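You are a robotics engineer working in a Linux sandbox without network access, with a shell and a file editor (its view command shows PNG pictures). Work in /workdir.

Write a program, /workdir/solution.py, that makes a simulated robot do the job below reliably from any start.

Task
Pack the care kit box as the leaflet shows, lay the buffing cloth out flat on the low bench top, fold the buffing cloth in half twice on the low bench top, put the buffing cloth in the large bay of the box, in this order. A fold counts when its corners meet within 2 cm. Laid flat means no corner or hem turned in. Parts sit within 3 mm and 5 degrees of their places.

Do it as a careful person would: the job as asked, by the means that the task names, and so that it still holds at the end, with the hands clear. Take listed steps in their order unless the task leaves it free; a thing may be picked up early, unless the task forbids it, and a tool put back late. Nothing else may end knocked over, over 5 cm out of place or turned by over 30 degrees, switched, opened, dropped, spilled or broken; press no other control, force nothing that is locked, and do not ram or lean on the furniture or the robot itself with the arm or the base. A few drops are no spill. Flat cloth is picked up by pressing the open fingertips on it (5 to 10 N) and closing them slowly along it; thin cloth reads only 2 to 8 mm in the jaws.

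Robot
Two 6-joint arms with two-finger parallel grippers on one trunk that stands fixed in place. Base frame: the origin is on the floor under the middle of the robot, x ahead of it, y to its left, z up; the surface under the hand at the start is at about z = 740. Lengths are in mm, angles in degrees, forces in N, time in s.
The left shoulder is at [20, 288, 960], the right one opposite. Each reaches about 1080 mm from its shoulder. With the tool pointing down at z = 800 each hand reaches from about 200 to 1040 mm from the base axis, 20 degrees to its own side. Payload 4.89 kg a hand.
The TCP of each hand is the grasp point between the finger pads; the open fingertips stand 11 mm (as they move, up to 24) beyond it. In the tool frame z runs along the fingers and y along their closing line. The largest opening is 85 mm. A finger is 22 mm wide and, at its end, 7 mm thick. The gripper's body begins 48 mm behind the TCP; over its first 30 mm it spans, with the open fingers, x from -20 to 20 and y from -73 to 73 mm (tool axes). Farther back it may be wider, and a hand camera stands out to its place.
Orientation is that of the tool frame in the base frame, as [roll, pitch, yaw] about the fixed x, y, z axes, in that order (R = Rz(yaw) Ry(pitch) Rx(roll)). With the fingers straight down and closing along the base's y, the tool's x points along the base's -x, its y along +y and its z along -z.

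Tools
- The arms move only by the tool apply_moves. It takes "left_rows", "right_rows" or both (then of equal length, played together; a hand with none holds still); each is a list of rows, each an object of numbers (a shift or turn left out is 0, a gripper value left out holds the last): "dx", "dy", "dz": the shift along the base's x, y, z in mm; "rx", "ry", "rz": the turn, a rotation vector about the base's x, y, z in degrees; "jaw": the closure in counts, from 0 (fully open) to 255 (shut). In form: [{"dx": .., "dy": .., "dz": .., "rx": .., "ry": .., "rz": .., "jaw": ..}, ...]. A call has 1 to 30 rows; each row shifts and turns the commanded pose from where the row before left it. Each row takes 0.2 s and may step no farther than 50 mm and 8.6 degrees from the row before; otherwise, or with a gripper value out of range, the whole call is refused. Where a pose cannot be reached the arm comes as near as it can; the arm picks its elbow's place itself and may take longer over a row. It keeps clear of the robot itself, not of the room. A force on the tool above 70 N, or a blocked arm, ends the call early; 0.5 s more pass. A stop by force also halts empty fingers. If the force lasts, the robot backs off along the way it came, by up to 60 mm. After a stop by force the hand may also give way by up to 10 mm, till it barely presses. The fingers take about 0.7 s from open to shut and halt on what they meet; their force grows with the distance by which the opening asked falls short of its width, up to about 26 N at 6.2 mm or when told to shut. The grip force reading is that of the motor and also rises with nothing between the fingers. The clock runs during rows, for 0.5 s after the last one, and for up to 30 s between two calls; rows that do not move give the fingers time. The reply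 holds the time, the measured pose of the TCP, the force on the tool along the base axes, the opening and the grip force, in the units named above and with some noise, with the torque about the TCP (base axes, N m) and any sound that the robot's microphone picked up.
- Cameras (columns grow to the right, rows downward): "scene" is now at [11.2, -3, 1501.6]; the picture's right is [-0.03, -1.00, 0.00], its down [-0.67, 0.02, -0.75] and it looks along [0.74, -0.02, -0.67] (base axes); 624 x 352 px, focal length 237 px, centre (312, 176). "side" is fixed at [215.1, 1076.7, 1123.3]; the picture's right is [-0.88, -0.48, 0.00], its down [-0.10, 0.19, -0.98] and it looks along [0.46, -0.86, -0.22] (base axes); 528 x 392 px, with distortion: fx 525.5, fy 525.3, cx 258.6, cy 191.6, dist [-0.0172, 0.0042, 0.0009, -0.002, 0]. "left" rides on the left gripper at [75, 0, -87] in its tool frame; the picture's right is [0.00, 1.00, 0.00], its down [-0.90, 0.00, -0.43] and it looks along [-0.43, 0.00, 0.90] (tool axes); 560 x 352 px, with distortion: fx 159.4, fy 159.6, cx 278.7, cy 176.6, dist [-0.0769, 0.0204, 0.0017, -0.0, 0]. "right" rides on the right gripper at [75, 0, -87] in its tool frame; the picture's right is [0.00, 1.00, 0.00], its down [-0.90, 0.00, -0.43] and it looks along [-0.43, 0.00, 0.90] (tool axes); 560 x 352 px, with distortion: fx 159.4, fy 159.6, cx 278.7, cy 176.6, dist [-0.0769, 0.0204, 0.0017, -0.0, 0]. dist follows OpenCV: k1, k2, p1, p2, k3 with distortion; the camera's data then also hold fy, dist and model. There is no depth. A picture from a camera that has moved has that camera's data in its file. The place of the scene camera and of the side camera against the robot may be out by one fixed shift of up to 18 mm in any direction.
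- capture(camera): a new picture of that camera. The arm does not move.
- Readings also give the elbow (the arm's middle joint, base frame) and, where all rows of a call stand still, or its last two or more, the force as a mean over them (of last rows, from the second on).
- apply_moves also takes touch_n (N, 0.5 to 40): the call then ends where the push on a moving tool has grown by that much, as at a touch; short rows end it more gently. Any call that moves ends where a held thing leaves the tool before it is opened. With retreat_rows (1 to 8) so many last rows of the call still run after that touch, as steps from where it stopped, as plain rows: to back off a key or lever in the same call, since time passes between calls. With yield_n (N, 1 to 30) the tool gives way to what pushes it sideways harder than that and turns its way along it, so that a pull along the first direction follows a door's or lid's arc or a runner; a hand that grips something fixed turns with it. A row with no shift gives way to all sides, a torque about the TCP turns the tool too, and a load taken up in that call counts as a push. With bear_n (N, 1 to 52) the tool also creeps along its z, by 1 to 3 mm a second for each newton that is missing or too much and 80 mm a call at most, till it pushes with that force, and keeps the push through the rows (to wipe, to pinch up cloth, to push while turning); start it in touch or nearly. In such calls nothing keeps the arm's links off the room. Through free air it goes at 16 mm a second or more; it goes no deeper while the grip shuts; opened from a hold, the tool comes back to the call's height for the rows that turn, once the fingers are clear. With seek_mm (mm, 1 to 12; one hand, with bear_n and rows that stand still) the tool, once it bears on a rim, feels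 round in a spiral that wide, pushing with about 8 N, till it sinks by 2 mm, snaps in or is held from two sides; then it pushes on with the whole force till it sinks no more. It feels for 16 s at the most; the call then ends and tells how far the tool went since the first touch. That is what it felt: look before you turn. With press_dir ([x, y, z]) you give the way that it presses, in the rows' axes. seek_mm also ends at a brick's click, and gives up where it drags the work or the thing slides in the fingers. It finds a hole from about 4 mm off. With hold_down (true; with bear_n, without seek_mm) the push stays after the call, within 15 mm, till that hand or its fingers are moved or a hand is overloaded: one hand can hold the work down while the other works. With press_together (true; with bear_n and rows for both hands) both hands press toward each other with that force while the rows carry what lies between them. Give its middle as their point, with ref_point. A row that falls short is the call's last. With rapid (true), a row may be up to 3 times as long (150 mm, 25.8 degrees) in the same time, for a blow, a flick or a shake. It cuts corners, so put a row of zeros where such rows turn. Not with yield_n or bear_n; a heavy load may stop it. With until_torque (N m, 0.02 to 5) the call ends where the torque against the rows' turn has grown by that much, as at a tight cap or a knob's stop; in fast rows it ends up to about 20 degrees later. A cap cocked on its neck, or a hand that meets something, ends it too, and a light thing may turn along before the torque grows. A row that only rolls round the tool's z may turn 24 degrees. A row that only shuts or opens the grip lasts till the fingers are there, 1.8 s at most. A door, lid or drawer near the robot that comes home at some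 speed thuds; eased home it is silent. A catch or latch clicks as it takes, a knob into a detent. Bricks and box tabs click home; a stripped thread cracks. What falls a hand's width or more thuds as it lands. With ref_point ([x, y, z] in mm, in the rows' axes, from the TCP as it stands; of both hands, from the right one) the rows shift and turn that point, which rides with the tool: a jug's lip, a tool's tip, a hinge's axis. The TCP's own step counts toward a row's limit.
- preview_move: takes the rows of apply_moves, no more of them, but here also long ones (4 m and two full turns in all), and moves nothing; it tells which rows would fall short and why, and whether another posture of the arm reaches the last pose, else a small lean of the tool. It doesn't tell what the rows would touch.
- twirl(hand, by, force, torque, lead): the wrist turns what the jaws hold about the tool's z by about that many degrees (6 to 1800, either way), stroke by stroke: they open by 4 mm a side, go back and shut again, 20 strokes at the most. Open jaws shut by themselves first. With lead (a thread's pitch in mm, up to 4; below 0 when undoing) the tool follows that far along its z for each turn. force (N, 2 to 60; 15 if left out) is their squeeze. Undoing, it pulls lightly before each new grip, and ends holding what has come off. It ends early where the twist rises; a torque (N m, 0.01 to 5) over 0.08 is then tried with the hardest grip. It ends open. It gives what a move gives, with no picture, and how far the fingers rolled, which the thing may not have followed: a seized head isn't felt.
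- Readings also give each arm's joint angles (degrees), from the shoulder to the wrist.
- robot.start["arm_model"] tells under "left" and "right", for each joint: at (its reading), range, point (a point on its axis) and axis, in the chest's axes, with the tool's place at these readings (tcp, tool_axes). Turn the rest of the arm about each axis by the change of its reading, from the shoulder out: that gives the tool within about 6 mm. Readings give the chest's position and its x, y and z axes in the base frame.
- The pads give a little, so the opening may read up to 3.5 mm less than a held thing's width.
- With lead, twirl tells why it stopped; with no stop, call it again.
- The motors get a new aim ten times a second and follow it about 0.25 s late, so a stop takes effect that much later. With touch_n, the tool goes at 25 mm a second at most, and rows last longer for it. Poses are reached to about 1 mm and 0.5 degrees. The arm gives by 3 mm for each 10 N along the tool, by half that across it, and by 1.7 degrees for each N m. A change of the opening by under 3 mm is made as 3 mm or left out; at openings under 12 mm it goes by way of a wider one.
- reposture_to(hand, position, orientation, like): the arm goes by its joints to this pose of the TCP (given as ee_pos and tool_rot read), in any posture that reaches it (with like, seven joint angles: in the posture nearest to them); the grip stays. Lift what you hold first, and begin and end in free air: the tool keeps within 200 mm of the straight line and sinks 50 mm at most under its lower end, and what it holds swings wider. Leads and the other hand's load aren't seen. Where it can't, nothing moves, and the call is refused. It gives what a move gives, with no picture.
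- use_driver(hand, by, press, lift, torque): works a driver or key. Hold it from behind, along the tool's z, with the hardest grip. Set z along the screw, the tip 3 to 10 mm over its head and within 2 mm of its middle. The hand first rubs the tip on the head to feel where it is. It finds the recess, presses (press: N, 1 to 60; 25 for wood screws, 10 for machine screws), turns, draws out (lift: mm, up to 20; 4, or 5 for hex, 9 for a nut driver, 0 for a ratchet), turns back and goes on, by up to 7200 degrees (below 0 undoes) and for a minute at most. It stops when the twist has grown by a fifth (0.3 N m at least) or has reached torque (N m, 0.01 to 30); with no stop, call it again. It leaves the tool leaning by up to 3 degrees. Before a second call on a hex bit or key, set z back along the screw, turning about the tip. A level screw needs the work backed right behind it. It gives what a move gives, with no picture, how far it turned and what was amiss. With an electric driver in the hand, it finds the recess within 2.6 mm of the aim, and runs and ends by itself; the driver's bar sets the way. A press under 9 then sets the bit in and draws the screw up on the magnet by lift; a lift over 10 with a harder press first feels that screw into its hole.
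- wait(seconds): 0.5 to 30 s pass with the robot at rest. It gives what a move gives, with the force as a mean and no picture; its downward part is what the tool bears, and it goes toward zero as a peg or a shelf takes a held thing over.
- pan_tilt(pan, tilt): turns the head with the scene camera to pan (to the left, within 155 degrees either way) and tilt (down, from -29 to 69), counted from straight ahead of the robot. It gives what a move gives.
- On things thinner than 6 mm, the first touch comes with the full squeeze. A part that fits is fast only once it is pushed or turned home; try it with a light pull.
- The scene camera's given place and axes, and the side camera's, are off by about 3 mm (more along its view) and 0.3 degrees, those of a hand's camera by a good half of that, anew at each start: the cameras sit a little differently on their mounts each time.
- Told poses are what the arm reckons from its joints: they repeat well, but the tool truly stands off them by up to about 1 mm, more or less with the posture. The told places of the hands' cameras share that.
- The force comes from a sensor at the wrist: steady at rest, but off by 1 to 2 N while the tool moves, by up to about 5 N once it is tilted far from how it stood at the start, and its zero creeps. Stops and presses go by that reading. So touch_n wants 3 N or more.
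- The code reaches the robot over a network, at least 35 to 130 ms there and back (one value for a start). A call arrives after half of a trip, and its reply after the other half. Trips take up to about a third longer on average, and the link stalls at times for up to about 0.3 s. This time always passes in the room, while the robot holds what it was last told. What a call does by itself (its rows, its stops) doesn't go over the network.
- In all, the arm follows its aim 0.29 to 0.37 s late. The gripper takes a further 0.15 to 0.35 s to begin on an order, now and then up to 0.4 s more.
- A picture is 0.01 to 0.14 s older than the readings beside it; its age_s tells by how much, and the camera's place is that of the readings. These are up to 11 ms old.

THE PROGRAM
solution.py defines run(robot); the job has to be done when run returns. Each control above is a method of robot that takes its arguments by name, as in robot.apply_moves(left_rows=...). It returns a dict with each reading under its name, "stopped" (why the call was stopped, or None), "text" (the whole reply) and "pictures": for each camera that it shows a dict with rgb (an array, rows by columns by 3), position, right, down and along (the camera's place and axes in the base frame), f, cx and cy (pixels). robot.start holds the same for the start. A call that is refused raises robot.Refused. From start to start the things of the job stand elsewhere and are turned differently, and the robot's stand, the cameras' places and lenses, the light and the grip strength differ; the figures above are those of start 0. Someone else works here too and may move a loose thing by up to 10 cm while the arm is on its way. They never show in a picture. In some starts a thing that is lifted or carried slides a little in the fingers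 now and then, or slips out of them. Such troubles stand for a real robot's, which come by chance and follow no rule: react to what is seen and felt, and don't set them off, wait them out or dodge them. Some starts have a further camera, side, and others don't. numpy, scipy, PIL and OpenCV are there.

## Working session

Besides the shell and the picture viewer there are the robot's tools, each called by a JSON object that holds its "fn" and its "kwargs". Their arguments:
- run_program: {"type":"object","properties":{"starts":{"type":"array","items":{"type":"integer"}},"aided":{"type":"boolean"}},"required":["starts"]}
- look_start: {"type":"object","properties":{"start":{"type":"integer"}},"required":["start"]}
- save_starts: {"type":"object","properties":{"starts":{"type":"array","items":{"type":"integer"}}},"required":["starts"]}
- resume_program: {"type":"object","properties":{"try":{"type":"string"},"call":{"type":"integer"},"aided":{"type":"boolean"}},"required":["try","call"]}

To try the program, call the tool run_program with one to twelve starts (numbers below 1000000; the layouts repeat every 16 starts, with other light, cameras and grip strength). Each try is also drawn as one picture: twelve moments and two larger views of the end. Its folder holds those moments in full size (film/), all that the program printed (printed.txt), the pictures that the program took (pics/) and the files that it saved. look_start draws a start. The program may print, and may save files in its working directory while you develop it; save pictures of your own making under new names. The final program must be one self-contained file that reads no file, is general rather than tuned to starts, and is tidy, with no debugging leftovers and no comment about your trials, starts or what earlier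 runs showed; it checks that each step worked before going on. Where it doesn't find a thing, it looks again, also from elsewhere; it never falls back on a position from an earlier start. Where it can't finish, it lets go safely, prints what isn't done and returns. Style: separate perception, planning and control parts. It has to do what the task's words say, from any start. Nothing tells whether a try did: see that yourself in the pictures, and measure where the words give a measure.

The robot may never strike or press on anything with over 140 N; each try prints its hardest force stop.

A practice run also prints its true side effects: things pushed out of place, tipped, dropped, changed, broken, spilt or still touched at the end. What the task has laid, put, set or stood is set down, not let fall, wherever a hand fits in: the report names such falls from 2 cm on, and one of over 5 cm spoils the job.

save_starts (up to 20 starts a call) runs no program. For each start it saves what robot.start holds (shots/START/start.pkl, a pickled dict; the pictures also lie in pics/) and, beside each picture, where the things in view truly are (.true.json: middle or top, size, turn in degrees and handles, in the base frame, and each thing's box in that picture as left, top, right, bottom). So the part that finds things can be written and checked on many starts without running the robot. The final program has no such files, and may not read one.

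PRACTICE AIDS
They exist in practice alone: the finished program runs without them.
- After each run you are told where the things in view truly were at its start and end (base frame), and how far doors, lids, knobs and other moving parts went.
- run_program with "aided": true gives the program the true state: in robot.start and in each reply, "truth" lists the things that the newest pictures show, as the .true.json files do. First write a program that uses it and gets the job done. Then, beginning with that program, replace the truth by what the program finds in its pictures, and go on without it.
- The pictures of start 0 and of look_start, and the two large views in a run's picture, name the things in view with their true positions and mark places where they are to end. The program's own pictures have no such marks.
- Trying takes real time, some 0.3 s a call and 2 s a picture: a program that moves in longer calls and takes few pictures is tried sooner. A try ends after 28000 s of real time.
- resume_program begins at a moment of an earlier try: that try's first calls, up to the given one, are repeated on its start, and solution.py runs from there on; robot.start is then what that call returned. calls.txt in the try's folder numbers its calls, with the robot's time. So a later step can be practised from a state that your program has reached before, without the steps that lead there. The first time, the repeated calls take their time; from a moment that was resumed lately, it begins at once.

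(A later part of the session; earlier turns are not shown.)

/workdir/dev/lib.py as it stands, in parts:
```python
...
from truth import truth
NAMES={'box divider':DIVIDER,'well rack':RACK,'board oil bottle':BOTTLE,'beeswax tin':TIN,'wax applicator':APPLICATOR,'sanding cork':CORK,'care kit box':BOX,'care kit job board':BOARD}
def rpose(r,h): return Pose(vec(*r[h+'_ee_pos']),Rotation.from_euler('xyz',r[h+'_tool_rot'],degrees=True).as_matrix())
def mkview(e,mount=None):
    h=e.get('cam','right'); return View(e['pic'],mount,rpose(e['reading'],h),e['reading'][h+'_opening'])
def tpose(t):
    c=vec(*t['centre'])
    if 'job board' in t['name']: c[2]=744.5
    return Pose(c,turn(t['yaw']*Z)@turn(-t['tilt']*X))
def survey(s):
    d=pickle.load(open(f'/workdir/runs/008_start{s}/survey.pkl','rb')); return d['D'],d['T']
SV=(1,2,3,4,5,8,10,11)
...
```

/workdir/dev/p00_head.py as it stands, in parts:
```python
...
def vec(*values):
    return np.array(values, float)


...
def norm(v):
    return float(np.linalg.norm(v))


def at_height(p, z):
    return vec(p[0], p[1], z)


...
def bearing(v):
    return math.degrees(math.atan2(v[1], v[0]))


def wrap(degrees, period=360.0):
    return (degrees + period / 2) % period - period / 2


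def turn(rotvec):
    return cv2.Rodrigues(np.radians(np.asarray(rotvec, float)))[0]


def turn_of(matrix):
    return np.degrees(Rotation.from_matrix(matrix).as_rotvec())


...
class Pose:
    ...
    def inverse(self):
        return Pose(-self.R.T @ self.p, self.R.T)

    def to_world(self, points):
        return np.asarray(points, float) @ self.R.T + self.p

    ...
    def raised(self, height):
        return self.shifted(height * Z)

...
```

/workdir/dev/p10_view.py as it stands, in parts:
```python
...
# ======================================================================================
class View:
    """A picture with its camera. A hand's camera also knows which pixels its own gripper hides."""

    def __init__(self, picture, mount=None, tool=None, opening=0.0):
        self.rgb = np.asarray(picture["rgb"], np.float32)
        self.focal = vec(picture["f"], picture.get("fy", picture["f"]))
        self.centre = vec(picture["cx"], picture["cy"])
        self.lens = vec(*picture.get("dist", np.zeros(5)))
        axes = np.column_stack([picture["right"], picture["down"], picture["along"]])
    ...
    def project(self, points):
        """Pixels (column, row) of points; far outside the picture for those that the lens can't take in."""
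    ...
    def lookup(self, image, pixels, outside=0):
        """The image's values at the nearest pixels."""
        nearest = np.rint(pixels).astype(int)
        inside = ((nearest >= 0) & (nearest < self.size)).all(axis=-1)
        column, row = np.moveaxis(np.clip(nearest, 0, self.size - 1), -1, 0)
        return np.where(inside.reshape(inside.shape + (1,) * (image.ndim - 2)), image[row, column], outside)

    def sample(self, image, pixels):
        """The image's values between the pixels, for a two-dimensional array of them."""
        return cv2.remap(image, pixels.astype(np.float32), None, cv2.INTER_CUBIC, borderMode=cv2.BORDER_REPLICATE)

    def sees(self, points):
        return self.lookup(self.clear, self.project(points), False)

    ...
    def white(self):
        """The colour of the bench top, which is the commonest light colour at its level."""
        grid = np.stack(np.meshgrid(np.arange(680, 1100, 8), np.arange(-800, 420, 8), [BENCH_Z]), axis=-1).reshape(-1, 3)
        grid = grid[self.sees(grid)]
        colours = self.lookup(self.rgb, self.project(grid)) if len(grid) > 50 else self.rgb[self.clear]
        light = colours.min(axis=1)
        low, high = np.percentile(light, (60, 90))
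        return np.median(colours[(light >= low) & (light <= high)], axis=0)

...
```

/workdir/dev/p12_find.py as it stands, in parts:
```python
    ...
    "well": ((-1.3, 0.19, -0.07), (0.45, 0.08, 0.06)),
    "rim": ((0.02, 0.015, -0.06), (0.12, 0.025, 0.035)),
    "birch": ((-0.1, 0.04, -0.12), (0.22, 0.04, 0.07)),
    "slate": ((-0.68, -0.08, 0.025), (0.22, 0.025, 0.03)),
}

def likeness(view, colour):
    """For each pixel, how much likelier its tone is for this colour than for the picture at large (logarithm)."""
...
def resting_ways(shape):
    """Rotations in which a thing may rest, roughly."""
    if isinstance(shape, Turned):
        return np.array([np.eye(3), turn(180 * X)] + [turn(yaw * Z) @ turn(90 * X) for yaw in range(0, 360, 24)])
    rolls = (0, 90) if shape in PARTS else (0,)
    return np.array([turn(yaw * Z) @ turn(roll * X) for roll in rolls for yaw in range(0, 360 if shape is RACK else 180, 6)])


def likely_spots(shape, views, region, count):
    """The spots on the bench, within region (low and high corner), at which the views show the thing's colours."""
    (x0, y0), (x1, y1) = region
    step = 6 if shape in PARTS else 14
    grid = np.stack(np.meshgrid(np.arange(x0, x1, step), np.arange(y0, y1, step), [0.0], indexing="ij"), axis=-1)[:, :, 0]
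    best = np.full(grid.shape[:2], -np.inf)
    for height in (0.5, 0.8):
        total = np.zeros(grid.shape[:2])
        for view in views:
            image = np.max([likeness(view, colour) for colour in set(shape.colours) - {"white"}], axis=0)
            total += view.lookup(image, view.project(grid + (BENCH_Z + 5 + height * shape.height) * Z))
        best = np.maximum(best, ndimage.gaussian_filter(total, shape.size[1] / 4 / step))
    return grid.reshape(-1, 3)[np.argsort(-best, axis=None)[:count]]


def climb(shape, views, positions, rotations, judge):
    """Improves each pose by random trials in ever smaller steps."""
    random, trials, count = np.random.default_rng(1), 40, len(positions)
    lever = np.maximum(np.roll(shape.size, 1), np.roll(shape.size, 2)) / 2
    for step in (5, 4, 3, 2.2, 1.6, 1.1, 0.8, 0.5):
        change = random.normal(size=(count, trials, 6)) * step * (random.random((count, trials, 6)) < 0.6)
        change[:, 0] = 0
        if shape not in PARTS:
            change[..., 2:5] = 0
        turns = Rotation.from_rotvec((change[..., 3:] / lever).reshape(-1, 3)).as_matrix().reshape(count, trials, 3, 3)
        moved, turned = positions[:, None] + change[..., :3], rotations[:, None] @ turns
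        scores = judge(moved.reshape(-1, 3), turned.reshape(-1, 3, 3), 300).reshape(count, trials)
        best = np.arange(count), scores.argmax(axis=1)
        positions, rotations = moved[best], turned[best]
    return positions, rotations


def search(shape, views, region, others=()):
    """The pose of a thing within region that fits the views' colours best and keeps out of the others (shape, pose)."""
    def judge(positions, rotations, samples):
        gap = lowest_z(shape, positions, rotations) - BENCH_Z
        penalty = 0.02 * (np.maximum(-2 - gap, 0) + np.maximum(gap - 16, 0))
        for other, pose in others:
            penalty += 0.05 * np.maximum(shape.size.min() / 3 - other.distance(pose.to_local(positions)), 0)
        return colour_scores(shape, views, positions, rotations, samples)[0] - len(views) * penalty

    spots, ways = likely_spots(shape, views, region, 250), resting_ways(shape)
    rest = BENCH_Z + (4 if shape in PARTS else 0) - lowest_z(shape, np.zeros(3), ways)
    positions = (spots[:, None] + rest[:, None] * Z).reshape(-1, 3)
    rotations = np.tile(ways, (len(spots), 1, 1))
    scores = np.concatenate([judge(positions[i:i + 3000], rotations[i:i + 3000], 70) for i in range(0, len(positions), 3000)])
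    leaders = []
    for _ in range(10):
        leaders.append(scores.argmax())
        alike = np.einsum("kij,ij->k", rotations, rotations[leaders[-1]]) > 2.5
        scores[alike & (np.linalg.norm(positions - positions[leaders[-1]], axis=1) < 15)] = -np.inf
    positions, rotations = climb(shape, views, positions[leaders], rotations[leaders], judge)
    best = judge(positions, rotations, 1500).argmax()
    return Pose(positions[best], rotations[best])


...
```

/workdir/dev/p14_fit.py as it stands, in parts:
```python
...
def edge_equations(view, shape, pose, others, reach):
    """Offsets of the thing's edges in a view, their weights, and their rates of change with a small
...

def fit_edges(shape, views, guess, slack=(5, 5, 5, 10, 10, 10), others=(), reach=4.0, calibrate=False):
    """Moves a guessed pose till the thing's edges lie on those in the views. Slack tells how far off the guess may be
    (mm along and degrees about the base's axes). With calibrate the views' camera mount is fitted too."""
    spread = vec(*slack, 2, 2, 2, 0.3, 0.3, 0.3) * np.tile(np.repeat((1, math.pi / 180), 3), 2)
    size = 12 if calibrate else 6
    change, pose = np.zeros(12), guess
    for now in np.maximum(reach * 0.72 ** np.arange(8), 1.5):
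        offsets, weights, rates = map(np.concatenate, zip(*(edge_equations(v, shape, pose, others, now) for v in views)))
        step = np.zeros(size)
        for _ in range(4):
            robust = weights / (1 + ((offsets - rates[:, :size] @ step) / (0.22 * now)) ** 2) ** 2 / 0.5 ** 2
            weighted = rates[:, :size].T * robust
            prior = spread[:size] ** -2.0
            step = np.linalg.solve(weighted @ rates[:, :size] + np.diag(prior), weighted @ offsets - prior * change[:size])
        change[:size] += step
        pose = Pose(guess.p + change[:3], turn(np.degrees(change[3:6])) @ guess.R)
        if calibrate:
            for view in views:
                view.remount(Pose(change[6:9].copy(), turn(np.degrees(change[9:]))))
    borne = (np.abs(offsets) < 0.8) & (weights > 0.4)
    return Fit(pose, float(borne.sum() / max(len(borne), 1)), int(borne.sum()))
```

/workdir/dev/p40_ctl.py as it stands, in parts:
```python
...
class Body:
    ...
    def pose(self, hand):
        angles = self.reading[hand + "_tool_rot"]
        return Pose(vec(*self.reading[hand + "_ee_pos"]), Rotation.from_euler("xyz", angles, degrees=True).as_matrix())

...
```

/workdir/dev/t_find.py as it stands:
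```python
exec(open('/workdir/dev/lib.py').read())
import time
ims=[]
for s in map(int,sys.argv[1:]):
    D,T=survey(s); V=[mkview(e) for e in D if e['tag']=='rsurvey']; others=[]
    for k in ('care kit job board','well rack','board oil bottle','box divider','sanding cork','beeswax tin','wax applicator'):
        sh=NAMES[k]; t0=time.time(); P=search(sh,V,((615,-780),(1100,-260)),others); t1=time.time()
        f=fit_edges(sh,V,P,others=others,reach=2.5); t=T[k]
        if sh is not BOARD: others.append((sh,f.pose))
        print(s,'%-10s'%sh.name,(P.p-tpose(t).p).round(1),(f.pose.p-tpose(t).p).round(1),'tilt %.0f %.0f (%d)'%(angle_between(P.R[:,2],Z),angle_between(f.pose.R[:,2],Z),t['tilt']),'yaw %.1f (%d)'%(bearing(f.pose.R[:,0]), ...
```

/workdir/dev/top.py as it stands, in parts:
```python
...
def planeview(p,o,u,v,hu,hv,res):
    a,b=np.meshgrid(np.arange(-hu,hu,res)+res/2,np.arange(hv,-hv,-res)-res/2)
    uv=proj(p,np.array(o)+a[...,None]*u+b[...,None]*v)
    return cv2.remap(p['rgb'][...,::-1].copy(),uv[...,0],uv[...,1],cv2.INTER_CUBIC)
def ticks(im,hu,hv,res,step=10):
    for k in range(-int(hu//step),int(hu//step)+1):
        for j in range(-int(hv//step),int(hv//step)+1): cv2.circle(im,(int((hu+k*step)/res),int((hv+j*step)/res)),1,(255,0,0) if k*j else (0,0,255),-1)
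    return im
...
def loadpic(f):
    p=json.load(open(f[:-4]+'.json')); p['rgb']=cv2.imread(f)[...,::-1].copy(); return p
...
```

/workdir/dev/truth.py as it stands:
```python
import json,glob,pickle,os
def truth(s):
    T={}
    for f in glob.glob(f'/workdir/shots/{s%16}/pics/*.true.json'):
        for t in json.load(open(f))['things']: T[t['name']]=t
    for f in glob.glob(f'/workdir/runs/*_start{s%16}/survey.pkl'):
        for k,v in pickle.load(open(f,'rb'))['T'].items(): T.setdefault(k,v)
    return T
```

```bash
cd /workdir; cat > /tmp/v.py <<'E'
exec(open('/workdir/dev/lib.py').read())
ims=[]
def groups(sh,V,P):
    out={}
    allp=sh.pieces
    for name,sel in G(allp[:,1]).items():
        sh.pieces=allp[sel]; r=[];W=[]
        for v in V:
            o,w,J=edge_equations(v,sh,P,(),1.5)
            if len(o)==0: continue
            pts=P.p  # outward sign from rate
            pcs=P.to_world(sh.pieces); 
            g=J[:,:3]; m=J[:,3:6]
            r.append((o,w,g,m))
        if r:
            o,w,g,m=map(np.concatenate,zip(*r)); ok=(w>.4)&(np.abs(o)<1.2)
            gl=g@P.R; ml=m@P.R
            d=DIR[name](gl,ml); 
            out[name]='%+.2f(%.2f,%d%%)'%(np.median((o/d)[ok]),np.std((o*np.sign(d))[ok]),100*ok.mean()) if ok.any() else '-'
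    sh.pieces=allp; return out
def G(p):
    t=p[:,2]>15; b=p[:,2]<-15; n=lambda a,v:np.abs(a-v)<.01
    return {'ix+':t&n(p[:,0],95),'ix-':t&n(p[:,0],-95),'iy+':t&n(p[:,1],126),'iy-':t&n(p[:,1],-126),'ox+':t&n(p[:,0],104),'ox-':t&n(p[:,0],-104),'oy+':t&n(p[:,1],135),'oy-':t&n(p[:,1],-135)}
DIR={k:(lambda g,m,k=k:g[:,'xy'.index(k[1])]*(1 if k[2]=='+' else -1)) for k in G(np.zeros((1,3)))}
for s in SV:
    D,T=survey(s); V=[mkview(e) for e in D if e['cam']=='left']; P=tpose(T['care kit box'])
    f0=fit_edges(BOX,V,P,(5,5,.5,.1,.1,5))
    f=fit_edges(BOX,V,f0.pose,(5,5,.5,.1,.1,5),calibrate=True); M=V[0].told.inverse()@V[0].camera
    print(s,(f.pose.p-P.p).round(1),'%.2f->%.2f'%(f0.support,f.support),f.count,M.p.round(1),turn_of(M.R).round(2),*['%s %s'%kv for kv in groups(BOX,V,f.pose).items()])
E
python3 /tmp/v.py
```

```text
1 [ 0.3 -0.1 -1.6] 0.44->0.99 706 [-0.8  1.6  1.7] [-0.31 -0.02 -0.09] ix+ -0.02(0.11,100%) ix- -0.06(0.20,99%) iy+ +0.01(0.10,100%) iy- +0.04(0.20,100%) ox+ -0.05(0.15,100%) ox- -0.00(0.13,99%) oy+ +0.00(0.17,98%) oy- -0.17(0.24,100%)
2 [ 0.4  0.6 -2.5] 0.86->0.99 723 [-0.8 -0.2 -0.4] [-0.23  0.15  0.25] ix+ -0.26(0.16,98%) ix- -0.09(0.13,98%) iy+ -0.07(0.11,100%) iy- -0.03(0.19,100%) ox+ +0.10(0.19,99%) ox- +0.11(0.13,100%) oy+ +0.10(0.15,100%) oy- +0.11(0.23,100%)
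3 [-1.1 -0.6 -1.8] 0.64->0.94 615 [-0.5  0.8 -0.1] [-0.21  0.12 -0.15] ix+ -0.05(0.14,97%) ix- -0.43(0.26,98%) iy+ -0.20(0.24,100%) iy- -0.03(0.17,100%) ox+ +0.28(0.24,100%) ox- +0.17(0.14,99%) oy+ +0.21(0.24,100%) oy- +0.00(0.21,100%)
4 [-0.3 -0.6 -0.9] 0.76->0.98 711 [-0.   0.2 -0.8] [-0.03  0.31 -0.06] ix+ +0.02(0.10,97%) ix- -0.01(0.23,99%) iy+ -0.03(0.27,100%) iy- -0.03(0.20,100%) ox+ -0.04(0.14,100%) ox- -0.02(0.15,100%) oy+ +0.09(0.28,98%) oy- -0.14(0.27,98%)
5 [ 0.5  0.3 -1.1] 0.71->0.95 639 [1.6 0.8 1.1] [-0.09  0.12 -0.15] ix+ -0.10(0.20,99%) ix- -0.03(0.13,98%) iy+ -0.04(0.17,100%) iy- -0.00(0.16,100%) ox+ -0.03(0.23,96%) ox- -0.02(0.19,100%) oy+ -0.12(0.19,100%) oy- -0.09(0.20,98%)
8 [ 0.5 -0.5 -1.7] 0.51->0.97 652 [0.6 1.  0.4] [-0.26  0.03  0.06] ix+ -0.06(0.18,98%) ix- -0.17(0.21,98%) iy+ -0.09(0.19,100%) iy- -0.02(0.09,100%) ox+ +0.05(0.25,89%) ox- +0.21(0.22,100%) oy+ -0.00(0.26,100%) oy- +0.12(0.24,100%)
10 [-0.8 -1.  -5.6] 0.88->0.96 738 [-0.9  0.1 -0.8] [-0.11  0.09  0.09] ix+ -0.11(0.17,97%) ix- -0.07(0.23,99%) iy+ -0.02(0.15,100%) iy- -0.02(0.28,100%) ox+ +0.19(0.31,100%) ox- +0.09(0.33,100%) oy+ +0.05(0.34,100%) oy- -0.02(0.32,97%)
11 [ 0.1  0.1 -0.3] 0.63->0.99 741 [-0.4  2.2 -0.1] [0.1  0.25 0.16] ix+ -0.13(0.19,100%) ix- -0.04(0.07,99%) iy+ -0.01(0.14,100%) iy- +0.05(0.19,100%) ox+ -0.03(0.19,100%) ox- +0.00(0.09,100%) oy+ -0.01(0.18,100%) oy- +0.09(0.26,100%)
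```

```bash
cd /workdir; cat > /tmp/v.py <<'E'
exec(open('/workdir/dev/lib.py').read())
for s in SV:
    D,T=survey(s); E=[e for e in D if e['cam']=='left']; V=[mkview(e) for e in E]; P=tpose(T['care kit box'])
    f0=fit_edges(BOX,V,P,(5,5,.5,.1,.1,5))
    f=fit_edges(BOX,V,f0.pose,(5,5,.5,.1,.1,5),calibrate=True)
    out=[]
    for v in V:
        g=fit_edges(BOX,[v],f.pose,(5,5,5,3,3,5),reach=2.5); out.append('%s%s%d'%((g.pose.p-P.p).round(1),turn_of(g.pose.R@f.pose.R.T).round(2),g.count))
    print(s,V[0].focal,V[0].centre,V[0].lens.round(3),T['care kit box']['centre'][2],[e['pic']['age_s'] for e in E],[v.camera.R[2,2].round(2) for v in V]); print('    ',*out)
E
python3 /tmp/v.py
```

```text
1 [159.4 159.6] [278.7 176.6] [-0.077  0.02   0.002 -0.     0.   ] 756.0 [0.021, 0.033, 0.032, 0.025] [np.float64(-0.9), np.float64(-0.83), np.float64(-0.9), np.float64(-0.9)]
     [ 0.3 -0.8 -2.6][-0.08 -0.23  0.02]229 [ 0.4  0.  -1.6][-0.11  0.12  0.04]161 [ 0.3 -0.2 -1.6][ 0.04 -0.   -0.01]157 [ 0.3 -0.1 -1.7][ 0.01 -0.   -0.01]159
2 [159.4 159.6] [278.7 176.6] [-0.077  0.02   0.002 -0.     0.   ] 756.0 [0.031, 0.037, 0.023, 0.034] [np.float64(-0.9), np.float64(-0.9), np.float64(-0.9), np.float64(-0.9)]
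     [ 0.4  0.3 -3.2][0.54 0.25 0.06]202 [ 0.4  0.6 -2.4][0.06 0.02 0.02]193 [ 0.3  0.7 -2.4][-0.01 -0.18 -0.01]164 [ 0.5  0.7 -2.5][-0.02  0.34  0.  ]164
3 [159.4 159.6] [278.7 176.6] [-0.077  0.02   0.002 -0.     0.   ] 756.0 [0.105, 0.1, 0.09, 0.094] [np.float64(-0.9), np.float64(-0.83), np.float64(-0.9), np.float64(-0.9)]
     [-0.8 -0.5 -3.3][-0.8  -0.09 -0.01]201 [-1.1 -0.8 -1.5][0.15 0.04 0.08]153 [-0.8 -0.1 -1.8][-0.1   0.19  0.02]129 [-1.2 -0.6 -1.7][-0.03 -0.13 -0.07]132
4 [159.4 159.6] [278.7 176.6] [-0.077  0.02   0.002 -0.     0.   ] 756.0 [0.13, 0.126, 0.126, 0.121] [np.float64(-0.9), np.float64(-0.84), np.float64(-0.9), np.float64(-0.9)]
     [-0.2 -1.1 -1.9][-0.27  0.05  0.01]213 [-0.  -1.1 -0.5][0.03 0.07 0.02]160 [-0.5 -0.3 -1. ][-0.09 -0.21  0.07]167 [-0.3 -0.4 -0.8][-0.1   0.08 -0.01]170
5 [159.4 159.6] [278.7 176.6] [-0.077  0.02   0.002 -0.     0.   ] 756.0 [0.046, 0.036, 0.034, 0.04] [np.float64(-0.9), np.float64(-0.75), np.float64(-0.9), np.float64(-0.9)]
     [ 0.7 -0.2 -2.2][-0.08  0.05 -0.01]203 [ 0.1  0.4 -1. ][ 0.02 -0.04 -0.01]128 [ 0.4  0.3 -1. ][ 0.01 -0.14 -0.04]153 [ 0.5  0.3 -1.1][0.1  0.12 0.02]151
8 [159.4 159.6] [278.7 176.6] [-0.077  0.02   0.002 -0.     0.   ] 756.0 [0.119, 0.099, 0.112, 0.127] [np.float64(-0.9), np.float64(-0.65), np.float64(-0.9), np.float64(-0.9)]
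     [ 0.4 -0.9 -2.8][-0.57 -0.62  0.07]194 [ 0.2 -0.8 -1.8][ 0.29 -0.12  0.06]118 [ 0.7 -0.5 -1.8][-0.02  0.12  0.02]169 [ 0.5 -0.5 -1.7][ 0.03 -0.08 -0.05]168
10 [159.4 159.6] [278.7 176.6] [-0.077  0.02   0.002 -0.     0.   ] 756.0 [0.128, 0.136, 0.131, 0.123] [np.float64(-0.9), np.float64(-0.9), np.float64(-0.9), np.float64(-0.9)]
     [-0.9 -1.7 -6.9][-0.52 -0.68  0.08]225 [-0.7 -0.9 -5.4][0.   0.07 0.02]184 [-0.8 -1.  -5.7][0.06 0.03 0.03]169 [-0.8 -1.  -5.6][-0.09  0.02 -0.03]168
11 [159.4 159.6] [278.7 176.6] [-0.077  0.02   0.002 -0.     0.   ] 756.0 [0.088, 0.087, 0.088, 0.09] [np.float64(-0.9), np.float64(-0.9), np.float64(-0.9), np.float64(-0.9)]
     [ 0.1 -0.5 -1. ][-0.14 -0.04  0.03]219 [ 0.1 -0.  -0.2][0.   0.02 0.01]183 [ 0.   0.2 -0.2][-0.03 -0.12  0.02]169 [ 0.1  0.3 -0.3][-0.04  0.1  -0.01]170
```

```bash
cd /workdir; python3 - <<'E'
import re
f='dev/p12_find.py'; s=open(f).read()
a=s.index('def likely_spots'); b=s.index('def climb')
s=s[:a]+'''def likely_spots(shape, views, region, count):
    """The spots on the bench, within region, near which the views agree on all of the thing's colours."""
    grid, total = bench_grid(region, 5), 0
    for colour, share in zip(*np.unique(shape.colours, return_counts=True)):
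        levels = []
        for height in np.arange(8, shape.height + 18, 9):
            pixels = [view.project(grid + height * Z) for view in views]
            levels.append(sum(view.lookup(likeness(view, colour), p) for view, p in zip(views, pixels)))
        near = ndimage.maximum_filter(np.max(levels, axis=0), max(round(min(shape.size[0], shape.height) / 8), 1))
        total = total + math.sqrt(share) * ndimage.gaussian_filter(near, 1.0)
    return grid.reshape(-1, 3)[np.argsort(-total, axis=None)[:count]]


'''+s[b:]
s=s.replace("        if shape not in PARTS:\n            change[..., 2:5] = 0\n","")
s=s.replace('''    rolls = (0, 90) if shape in PARTS else (0,)
    return np.array([turn(yaw * Z) @ turn(roll * X) for roll in rolls for yaw in range(0, 360 if shape is RACK else 180, 6)])''','''    return np.array([turn(yaw * Z) @ turn(roll * X) for roll in (0, 90) for yaw in range(0, 360 if shape.wells else 180, 6)])''')
s=s.replace("BENCH_Z + (4 if shape in PARTS else 0) -","BENCH_Z + 6 -").replace("likely_spots(shape, views, region, 250)","likely_spots(shape, views, region, 300)")
s=s.replace('''    "rim": ((0.02, 0.015, -0.06), (0.12, 0.025, 0.035)),
    "birch": ((-0.1, 0.04, -0.12), (0.22, 0.04, 0.07)),
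    "slate": ((-0.68, -0.08, 0.025), (0.22, 0.025, 0.03)),
''','')
s+='''

def find_dark_rectangle(views, size, z, region):
    """The level pose of a rectangle of this size, at height z within region, that is darker inside than outside."""
    step, (low, high) = 2.0, np.array(region, float)
    middle, radius = (low + high) / 2, norm(high - low) / 2 + norm(size) / 2
    grid = bench_grid((middle - radius, middle + radius), step, z)
    slopes, counts = np.zeros((2, *grid.shape[:2]), np.float32), 1e-3
    for view in views:
        seen = ndimage.binary_erosion(view.sees(grid), iterations=3)
        light = ndimage.gaussian_filter(view.sample(view.tones[..., 0] + view.tones[..., 2], view.project(grid)), 0.8)
        slopes += np.tanh(np.array(np.gradient(light)) / 0.06) * seen
        counts = counts + seen
    slopes /= counts
    best, centre, cells = (-np.inf, None), (np.array(grid.shape[:2]) - 1) / 2, np.rint(vec(*size) / step).astype(int)
    for yaw in np.arange(0, 180, 1.5):
        R = turn(yaw * Z)
        warp, sides = cv2.getRotationMatrix2D(tuple(centre), -yaw, 1), []
        for axis in (0, 1):
            slope = cv2.warpAffine(np.tensordot(R[:2, axis], slopes, 1).astype(np.float32), warp, grid.shape[:2])
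            line = ndimage.uniform_filter1d(slope, cells[1 - axis], axis=1 - axis)
            sides += [sign * np.roll(line, -sign * (cells[axis] // 2), axis) for sign in (1, -1)]
        score = np.sqrt(np.clip(sides, 0, None) + 0.02).sum(axis=0)
        for cell in np.argwhere(score >= max(score.max(), best[0])):
            p = at_height(middle + R[:2, :2] @ (cell - centre) * step, z)
            if (p[:2] > low).all() and (p[:2] < high).all():
                best = (score.max(), Pose(p, R))
    return best[1]


def slot_darkness(views, box):
    """How much darker than the rim beside them the box's slots are, if it lies this way round."""
    points = box.to_world([[(side * (BOX.bay[0] / 2 + 1.5), SLOTS_Y + along, BOX.half[2]) for along in (-11, -2, 2, 11)] for side in (1, -1)])
    drops = [light @ (1, -1, -1, 1) for view in views
             for light, seen in zip(view.sample(view.tones[..., 0], view.project(points)), view.sees(points)) if seen.all()]
    return float(np.mean(drops)) / 2 if drops else 0.0


def find_front_edge(view):
    """The x of the bench's front edge, from a view that looks down on it from over the bench."""
    eye = view.camera.p
    grid = bench_grid(((eye[0] - 280, eye[1] - 150), (eye[0] + 20, eye[1] + 150)), 0.5)[:, ::20]
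    tones = view.sample(view.tones, view.project(grid))
    bench = np.where(view.sees(grid), tones[..., 2] - tones[..., 1] + 0.3 * tones[..., 0], np.nan)
    shown = np.isfinite(bench).sum(axis=1) > 5
    rise = ndimage.gaussian_filter1d(np.nanmedian(bench[shown], axis=1), 3, order=1)
    return float(grid[shown, 0, 0][np.flatnonzero(rise > 0.6 * rise.max())[0]:][rise[np.flatnonzero(rise > 0.6 * rise.max())[0]:][:12].argmax()])
'''
open(f,'w').write(s)
f='dev/p10_view.py'; s=open(f).read()
s=s.replace("        grid = np.stack(np.meshgrid(np.arange(680, 1100, 8), np.arange(-800, 420, 8), [BENCH_Z]), axis=-1).reshape(-1, 3)\n","        grid = bench_grid(((680, -800), (1100, 420)), 8)\n")
s=s.replace('''class View:''','''def bench_grid(region, step, z=BENCH_Z):
    """Level points, in rows along x and columns along y, over a region (its low and its high corner)."""
    xs, ys = (np.arange(low, high - 1e-6, step) + step / 2 for low, high in zip(*region))
    return np.stack(np.meshgrid(xs, ys, [z], indexing="ij"), axis=-1)[:, :, 0]


class View:''')
open(f,'w').write(s)
f='dev/p14_fit.py'; s=open(f).read()
s=s.replace("others=(), reach=4.0, calibrate=False)","others=(), reach=4.0, axes=np.eye(3), calibrate=False)").replace("(mm along and degrees about the base's axes)","(mm along and degrees about the axes)")
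s=s.replace("2, 2, 2, 0.3, 0.3, 0.3","2, 2, 3, 0.3, 0.3, 0.3")
s=s.replace("        step = np.zeros(size)\n","        rates[:, :6] = (rates[:, :6].reshape(-1, 2, 3) @ axes).reshape(-1, 6)\n        step = np.zeros(size)\n")
s=s.replace("Pose(guess.p + change[:3], turn(np.degrees(change[3:6])) @ guess.R)","Pose(guess.p + axes @ change[:3], turn(np.degrees(axes @ change[3:6])) @ guess.R)")
open(f,'w').write(s)
E
cat > /tmp/v.py <<'E'
exec(open('/workdir/dev/lib.py').read())
import time
ims=[]
for s in SV:
    D,T=survey(s); L=[mkview(e) for e in D if e['cam']=='left']; V=[mkview(e) for e in D if e['tag']=='rsurvey']; t0=time.time()
    P=find_dark_rectangle(L[:1],BOX.bay,772,((700,-100),(1000,350))); t1=time.time(); P=P.raised(-16); f=fit_edges(BOX,L,P,(5,5,.05,.02,.02,5),calibrate=True); Q=tpose(T['care kit box'])
    print(s,'box',(P.p-Q.p).round(1),round(wrap(bearing(P.R[:,0])-bearing(Q.R[:,0]),180),1),(f.pose.p-Q.p).round(1),'%.2f'%f.support,'slots %.2f %.2f'%(slot_darkness(L,f.pose),slot_darkness(L,Pose(f.pose.p,f.pose.R@turn(180*Z)))),round(wrap(bearing(f.pose.R[:,0])-bearing(Q.R[:,0]))),'%.1fs'%(t1-t0),end=' ')
    P=find_dark_rectangle(V,(216,306),749,((700,-700),(950,-350))); Q=tpose(T['care kit job board'])
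    print('board',(P.p-Q.p).round(1)[:2],round(wrap(bearing(P.R[:,0])-bearing(Q.R[:,0]),180),1),'edge %.1f %.1f'%(find_front_edge(V[0]),find_front_edge(V[3]) if V[3].camera.p[0]<800 else find_front_edge(V[1])))
    if s in(1,2,4,5):
        from top import planeview,ticks
        e=[e for e in D if e['tag']=='box divider'][0]; u=P.R[:,0]*np.sign(P.R[1,0]); w=np.cross(Z,u)
        ims.append(ticks(planeview(e['pic'],at_height(P.p,760)+105*w,u,w,120,60,.35),120,60,.35))
cv2.imwrite('/workdir/pics/b.png',grid(ims,2))
E
python3 /tmp/v.py; python3 dev/t_find.py 2 2>&1 | tail -1
```

```text
1 box [-6.   0.8  0. ] 0.0 [-6.2  0.6 -0. ] 0.61 slots 0.14 -0.00 0 0.6s board [-2.6 -2.2] 0.5 edge 609.0 609.4
2 box [-3.  -1.1  0. ] 0.0 [ 0.4  0.7 -0. ] 0.99 slots 0.67 -0.00 0 0.4s board [ 0. -6.] 0.0 edge 610.6 610.8
3 box [-5.8 -1.1  0. ] 0.5 [-1.1 -0.5 -0. ] 0.94 slots 0.51 0.00 0 0.4s board [-3. -1.] 0.0 edge 609.4 609.1
4 box [-2.6 -3.6  0. ] 0.0 [-0.3 -0.6  0. ] 0.98 slots -0.01 0.72 180 0.4s board [0. 0.] 0.0 edge 609.5 609.4
5 box [-2.5 -3.1  0. ] 0.0 [ 0.4  0.5 -0. ] 0.95 slots 0.00 0.74 -180 0.4s board [-2. -2.] 0.0 edge 608.8 608.6
8 box [-4.1 -0.8  0. ] 0.5 [ 0.5 -0.5 -0. ] 0.96 slots -0.00 0.33 -180 0.5s board [-0.1 -2.4] -1.0 edge 608.9 609.1
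10 box [-3.8 -0.4  0. ] -0.5 [-0.8 -1.  -0. ] 0.96 slots 0.49 -0.01 0 0.4s board [-3.  1.] -1.0 edge 608.8 608.8
11 box [-1.8 -2.9  0. ] -0.5 [ 0.1  0.  -0. ] 0.99 slots 0.81 -0.00 0 0.4s board [-2. -2.] 0.0 edge 612.6 612.5
KeyError: np.str_('slate')
```

View /workdir/pics/b.png

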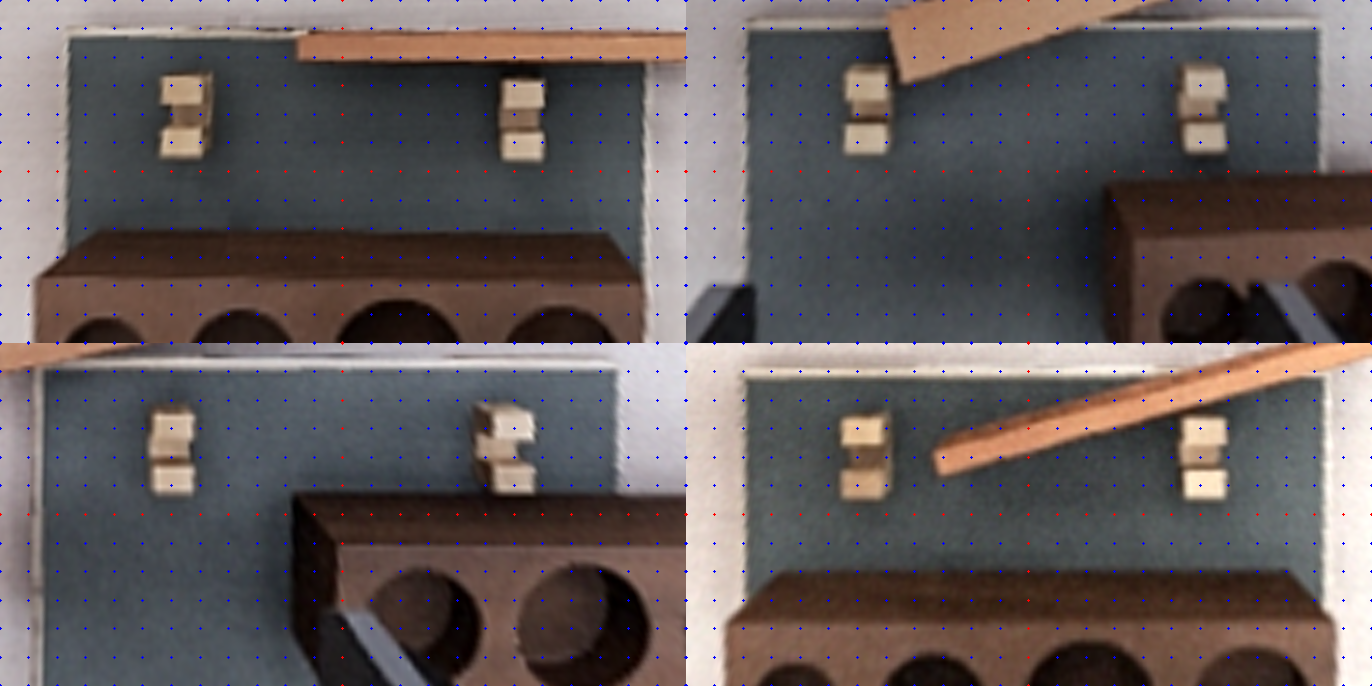

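```bash
cd /workdir; cat > /tmp/v.py <<'E'
exec(open('/workdir/dev/lib.py').read())
from top import planeview,ticks,loadpic
D,T=survey(4); print(T['low bench top'])
ims=[]
for e in ([e for e in D if e['tag']=='box divider'][0],):
    ims.append(ticks(planeview(e['pic'],vec(620,-450,740),Y,-X,120,50,.35),120,50,.35)); print(e['pic']['position'])
p=loadpic('/workdir/runs/026_start3/pics/031_right.png'); ims.append(ticks(planeview(p,vec(620,100,740),Y,-X,120,50,.35),120,50,.35)); print(p['position'])
cv2.imwrite('/workdir/pics/b.png',grid(ims,2))
E
python3 /tmp/v.py; grep -n "612\|616" dev/e1[0-5].py | cut -c1-200; grep -h "'left'" runs/017_start0/log.txt | head -4 | cut -c1-250
```

```text
{'name': 'low bench top', 'top': [1010.0, -200.0, 740.0], 'size': [1340.0, 780.0], 'yaw': -90.0}
[ 598.9 -630.8  959.9]
[704.6, 27.6, 986.9]
dev/e11.py:4:    I={'left':(0,1),'right':(3,2)}; T={h:vec(616,c[I[h][0]][1]-SIDE[h]*18,739) for h in I}
dev/e11.py:7:    m0=(T['left']+T['right'])/2; w=norm(T['left']-T['right'])/2; d=616-(c[0][0]+c[3][0])/2
dev/e12.py:14:    T=(c[0]+c[1])/2+70*s; d=612-T[0]; T=vec(612,T[1],739)
dev/e13.py:6:    T=(c[0]+c[1])/2+70*s; d=612-T[0]; T=vec(612,T[1],739)
dev/e14.py:5:    T=(c[0]+c[1])/2+off*s; d=612-T[0]; T=vec(612,T[1],739)
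dev/e14.py:23:    K=c.mean(0); T=vec(612,K[1]-45,739)
dev/e15.py:11:    T=vec(612,0,741)
   . 109.1 {'left': ([592.8, 51.0, 746.0], 46.1, 0.0, [1.9, -4.1, 4.4]), 'right': ([592.7, -207.1, 743.8], 46.1, 0.1, [0.1, -3.9, 0.5])}  
   . 111.0 {'left': ([587.9, 50.8, 745.8], 2.9, 26.1, [-8.3, -3.3, 2.7]), 'right': ([587.3, -207.3, 745.3], 1.9, 25.4, [-9.3, -4.8, 0.4])}  
   . 114.2 {'left': ([712.7, 50.3, 869.5], 1.6, 25.6, [0.1, -2.1, 1.5]), 'right': ([719.0, -206.8, 869.4], 1.6, 25.4, [0.4, -1.9, -0.3])}  
   . 117.5 {'left': ([867.1, 50.4, 774.0], 1.6, 25.3, [-0.5, -0.2, 0.5]), 'right': ([878.7, -206.1, 773.7], 1.6, 25.7, [-1.0, -0.1, 1.5])}  
```

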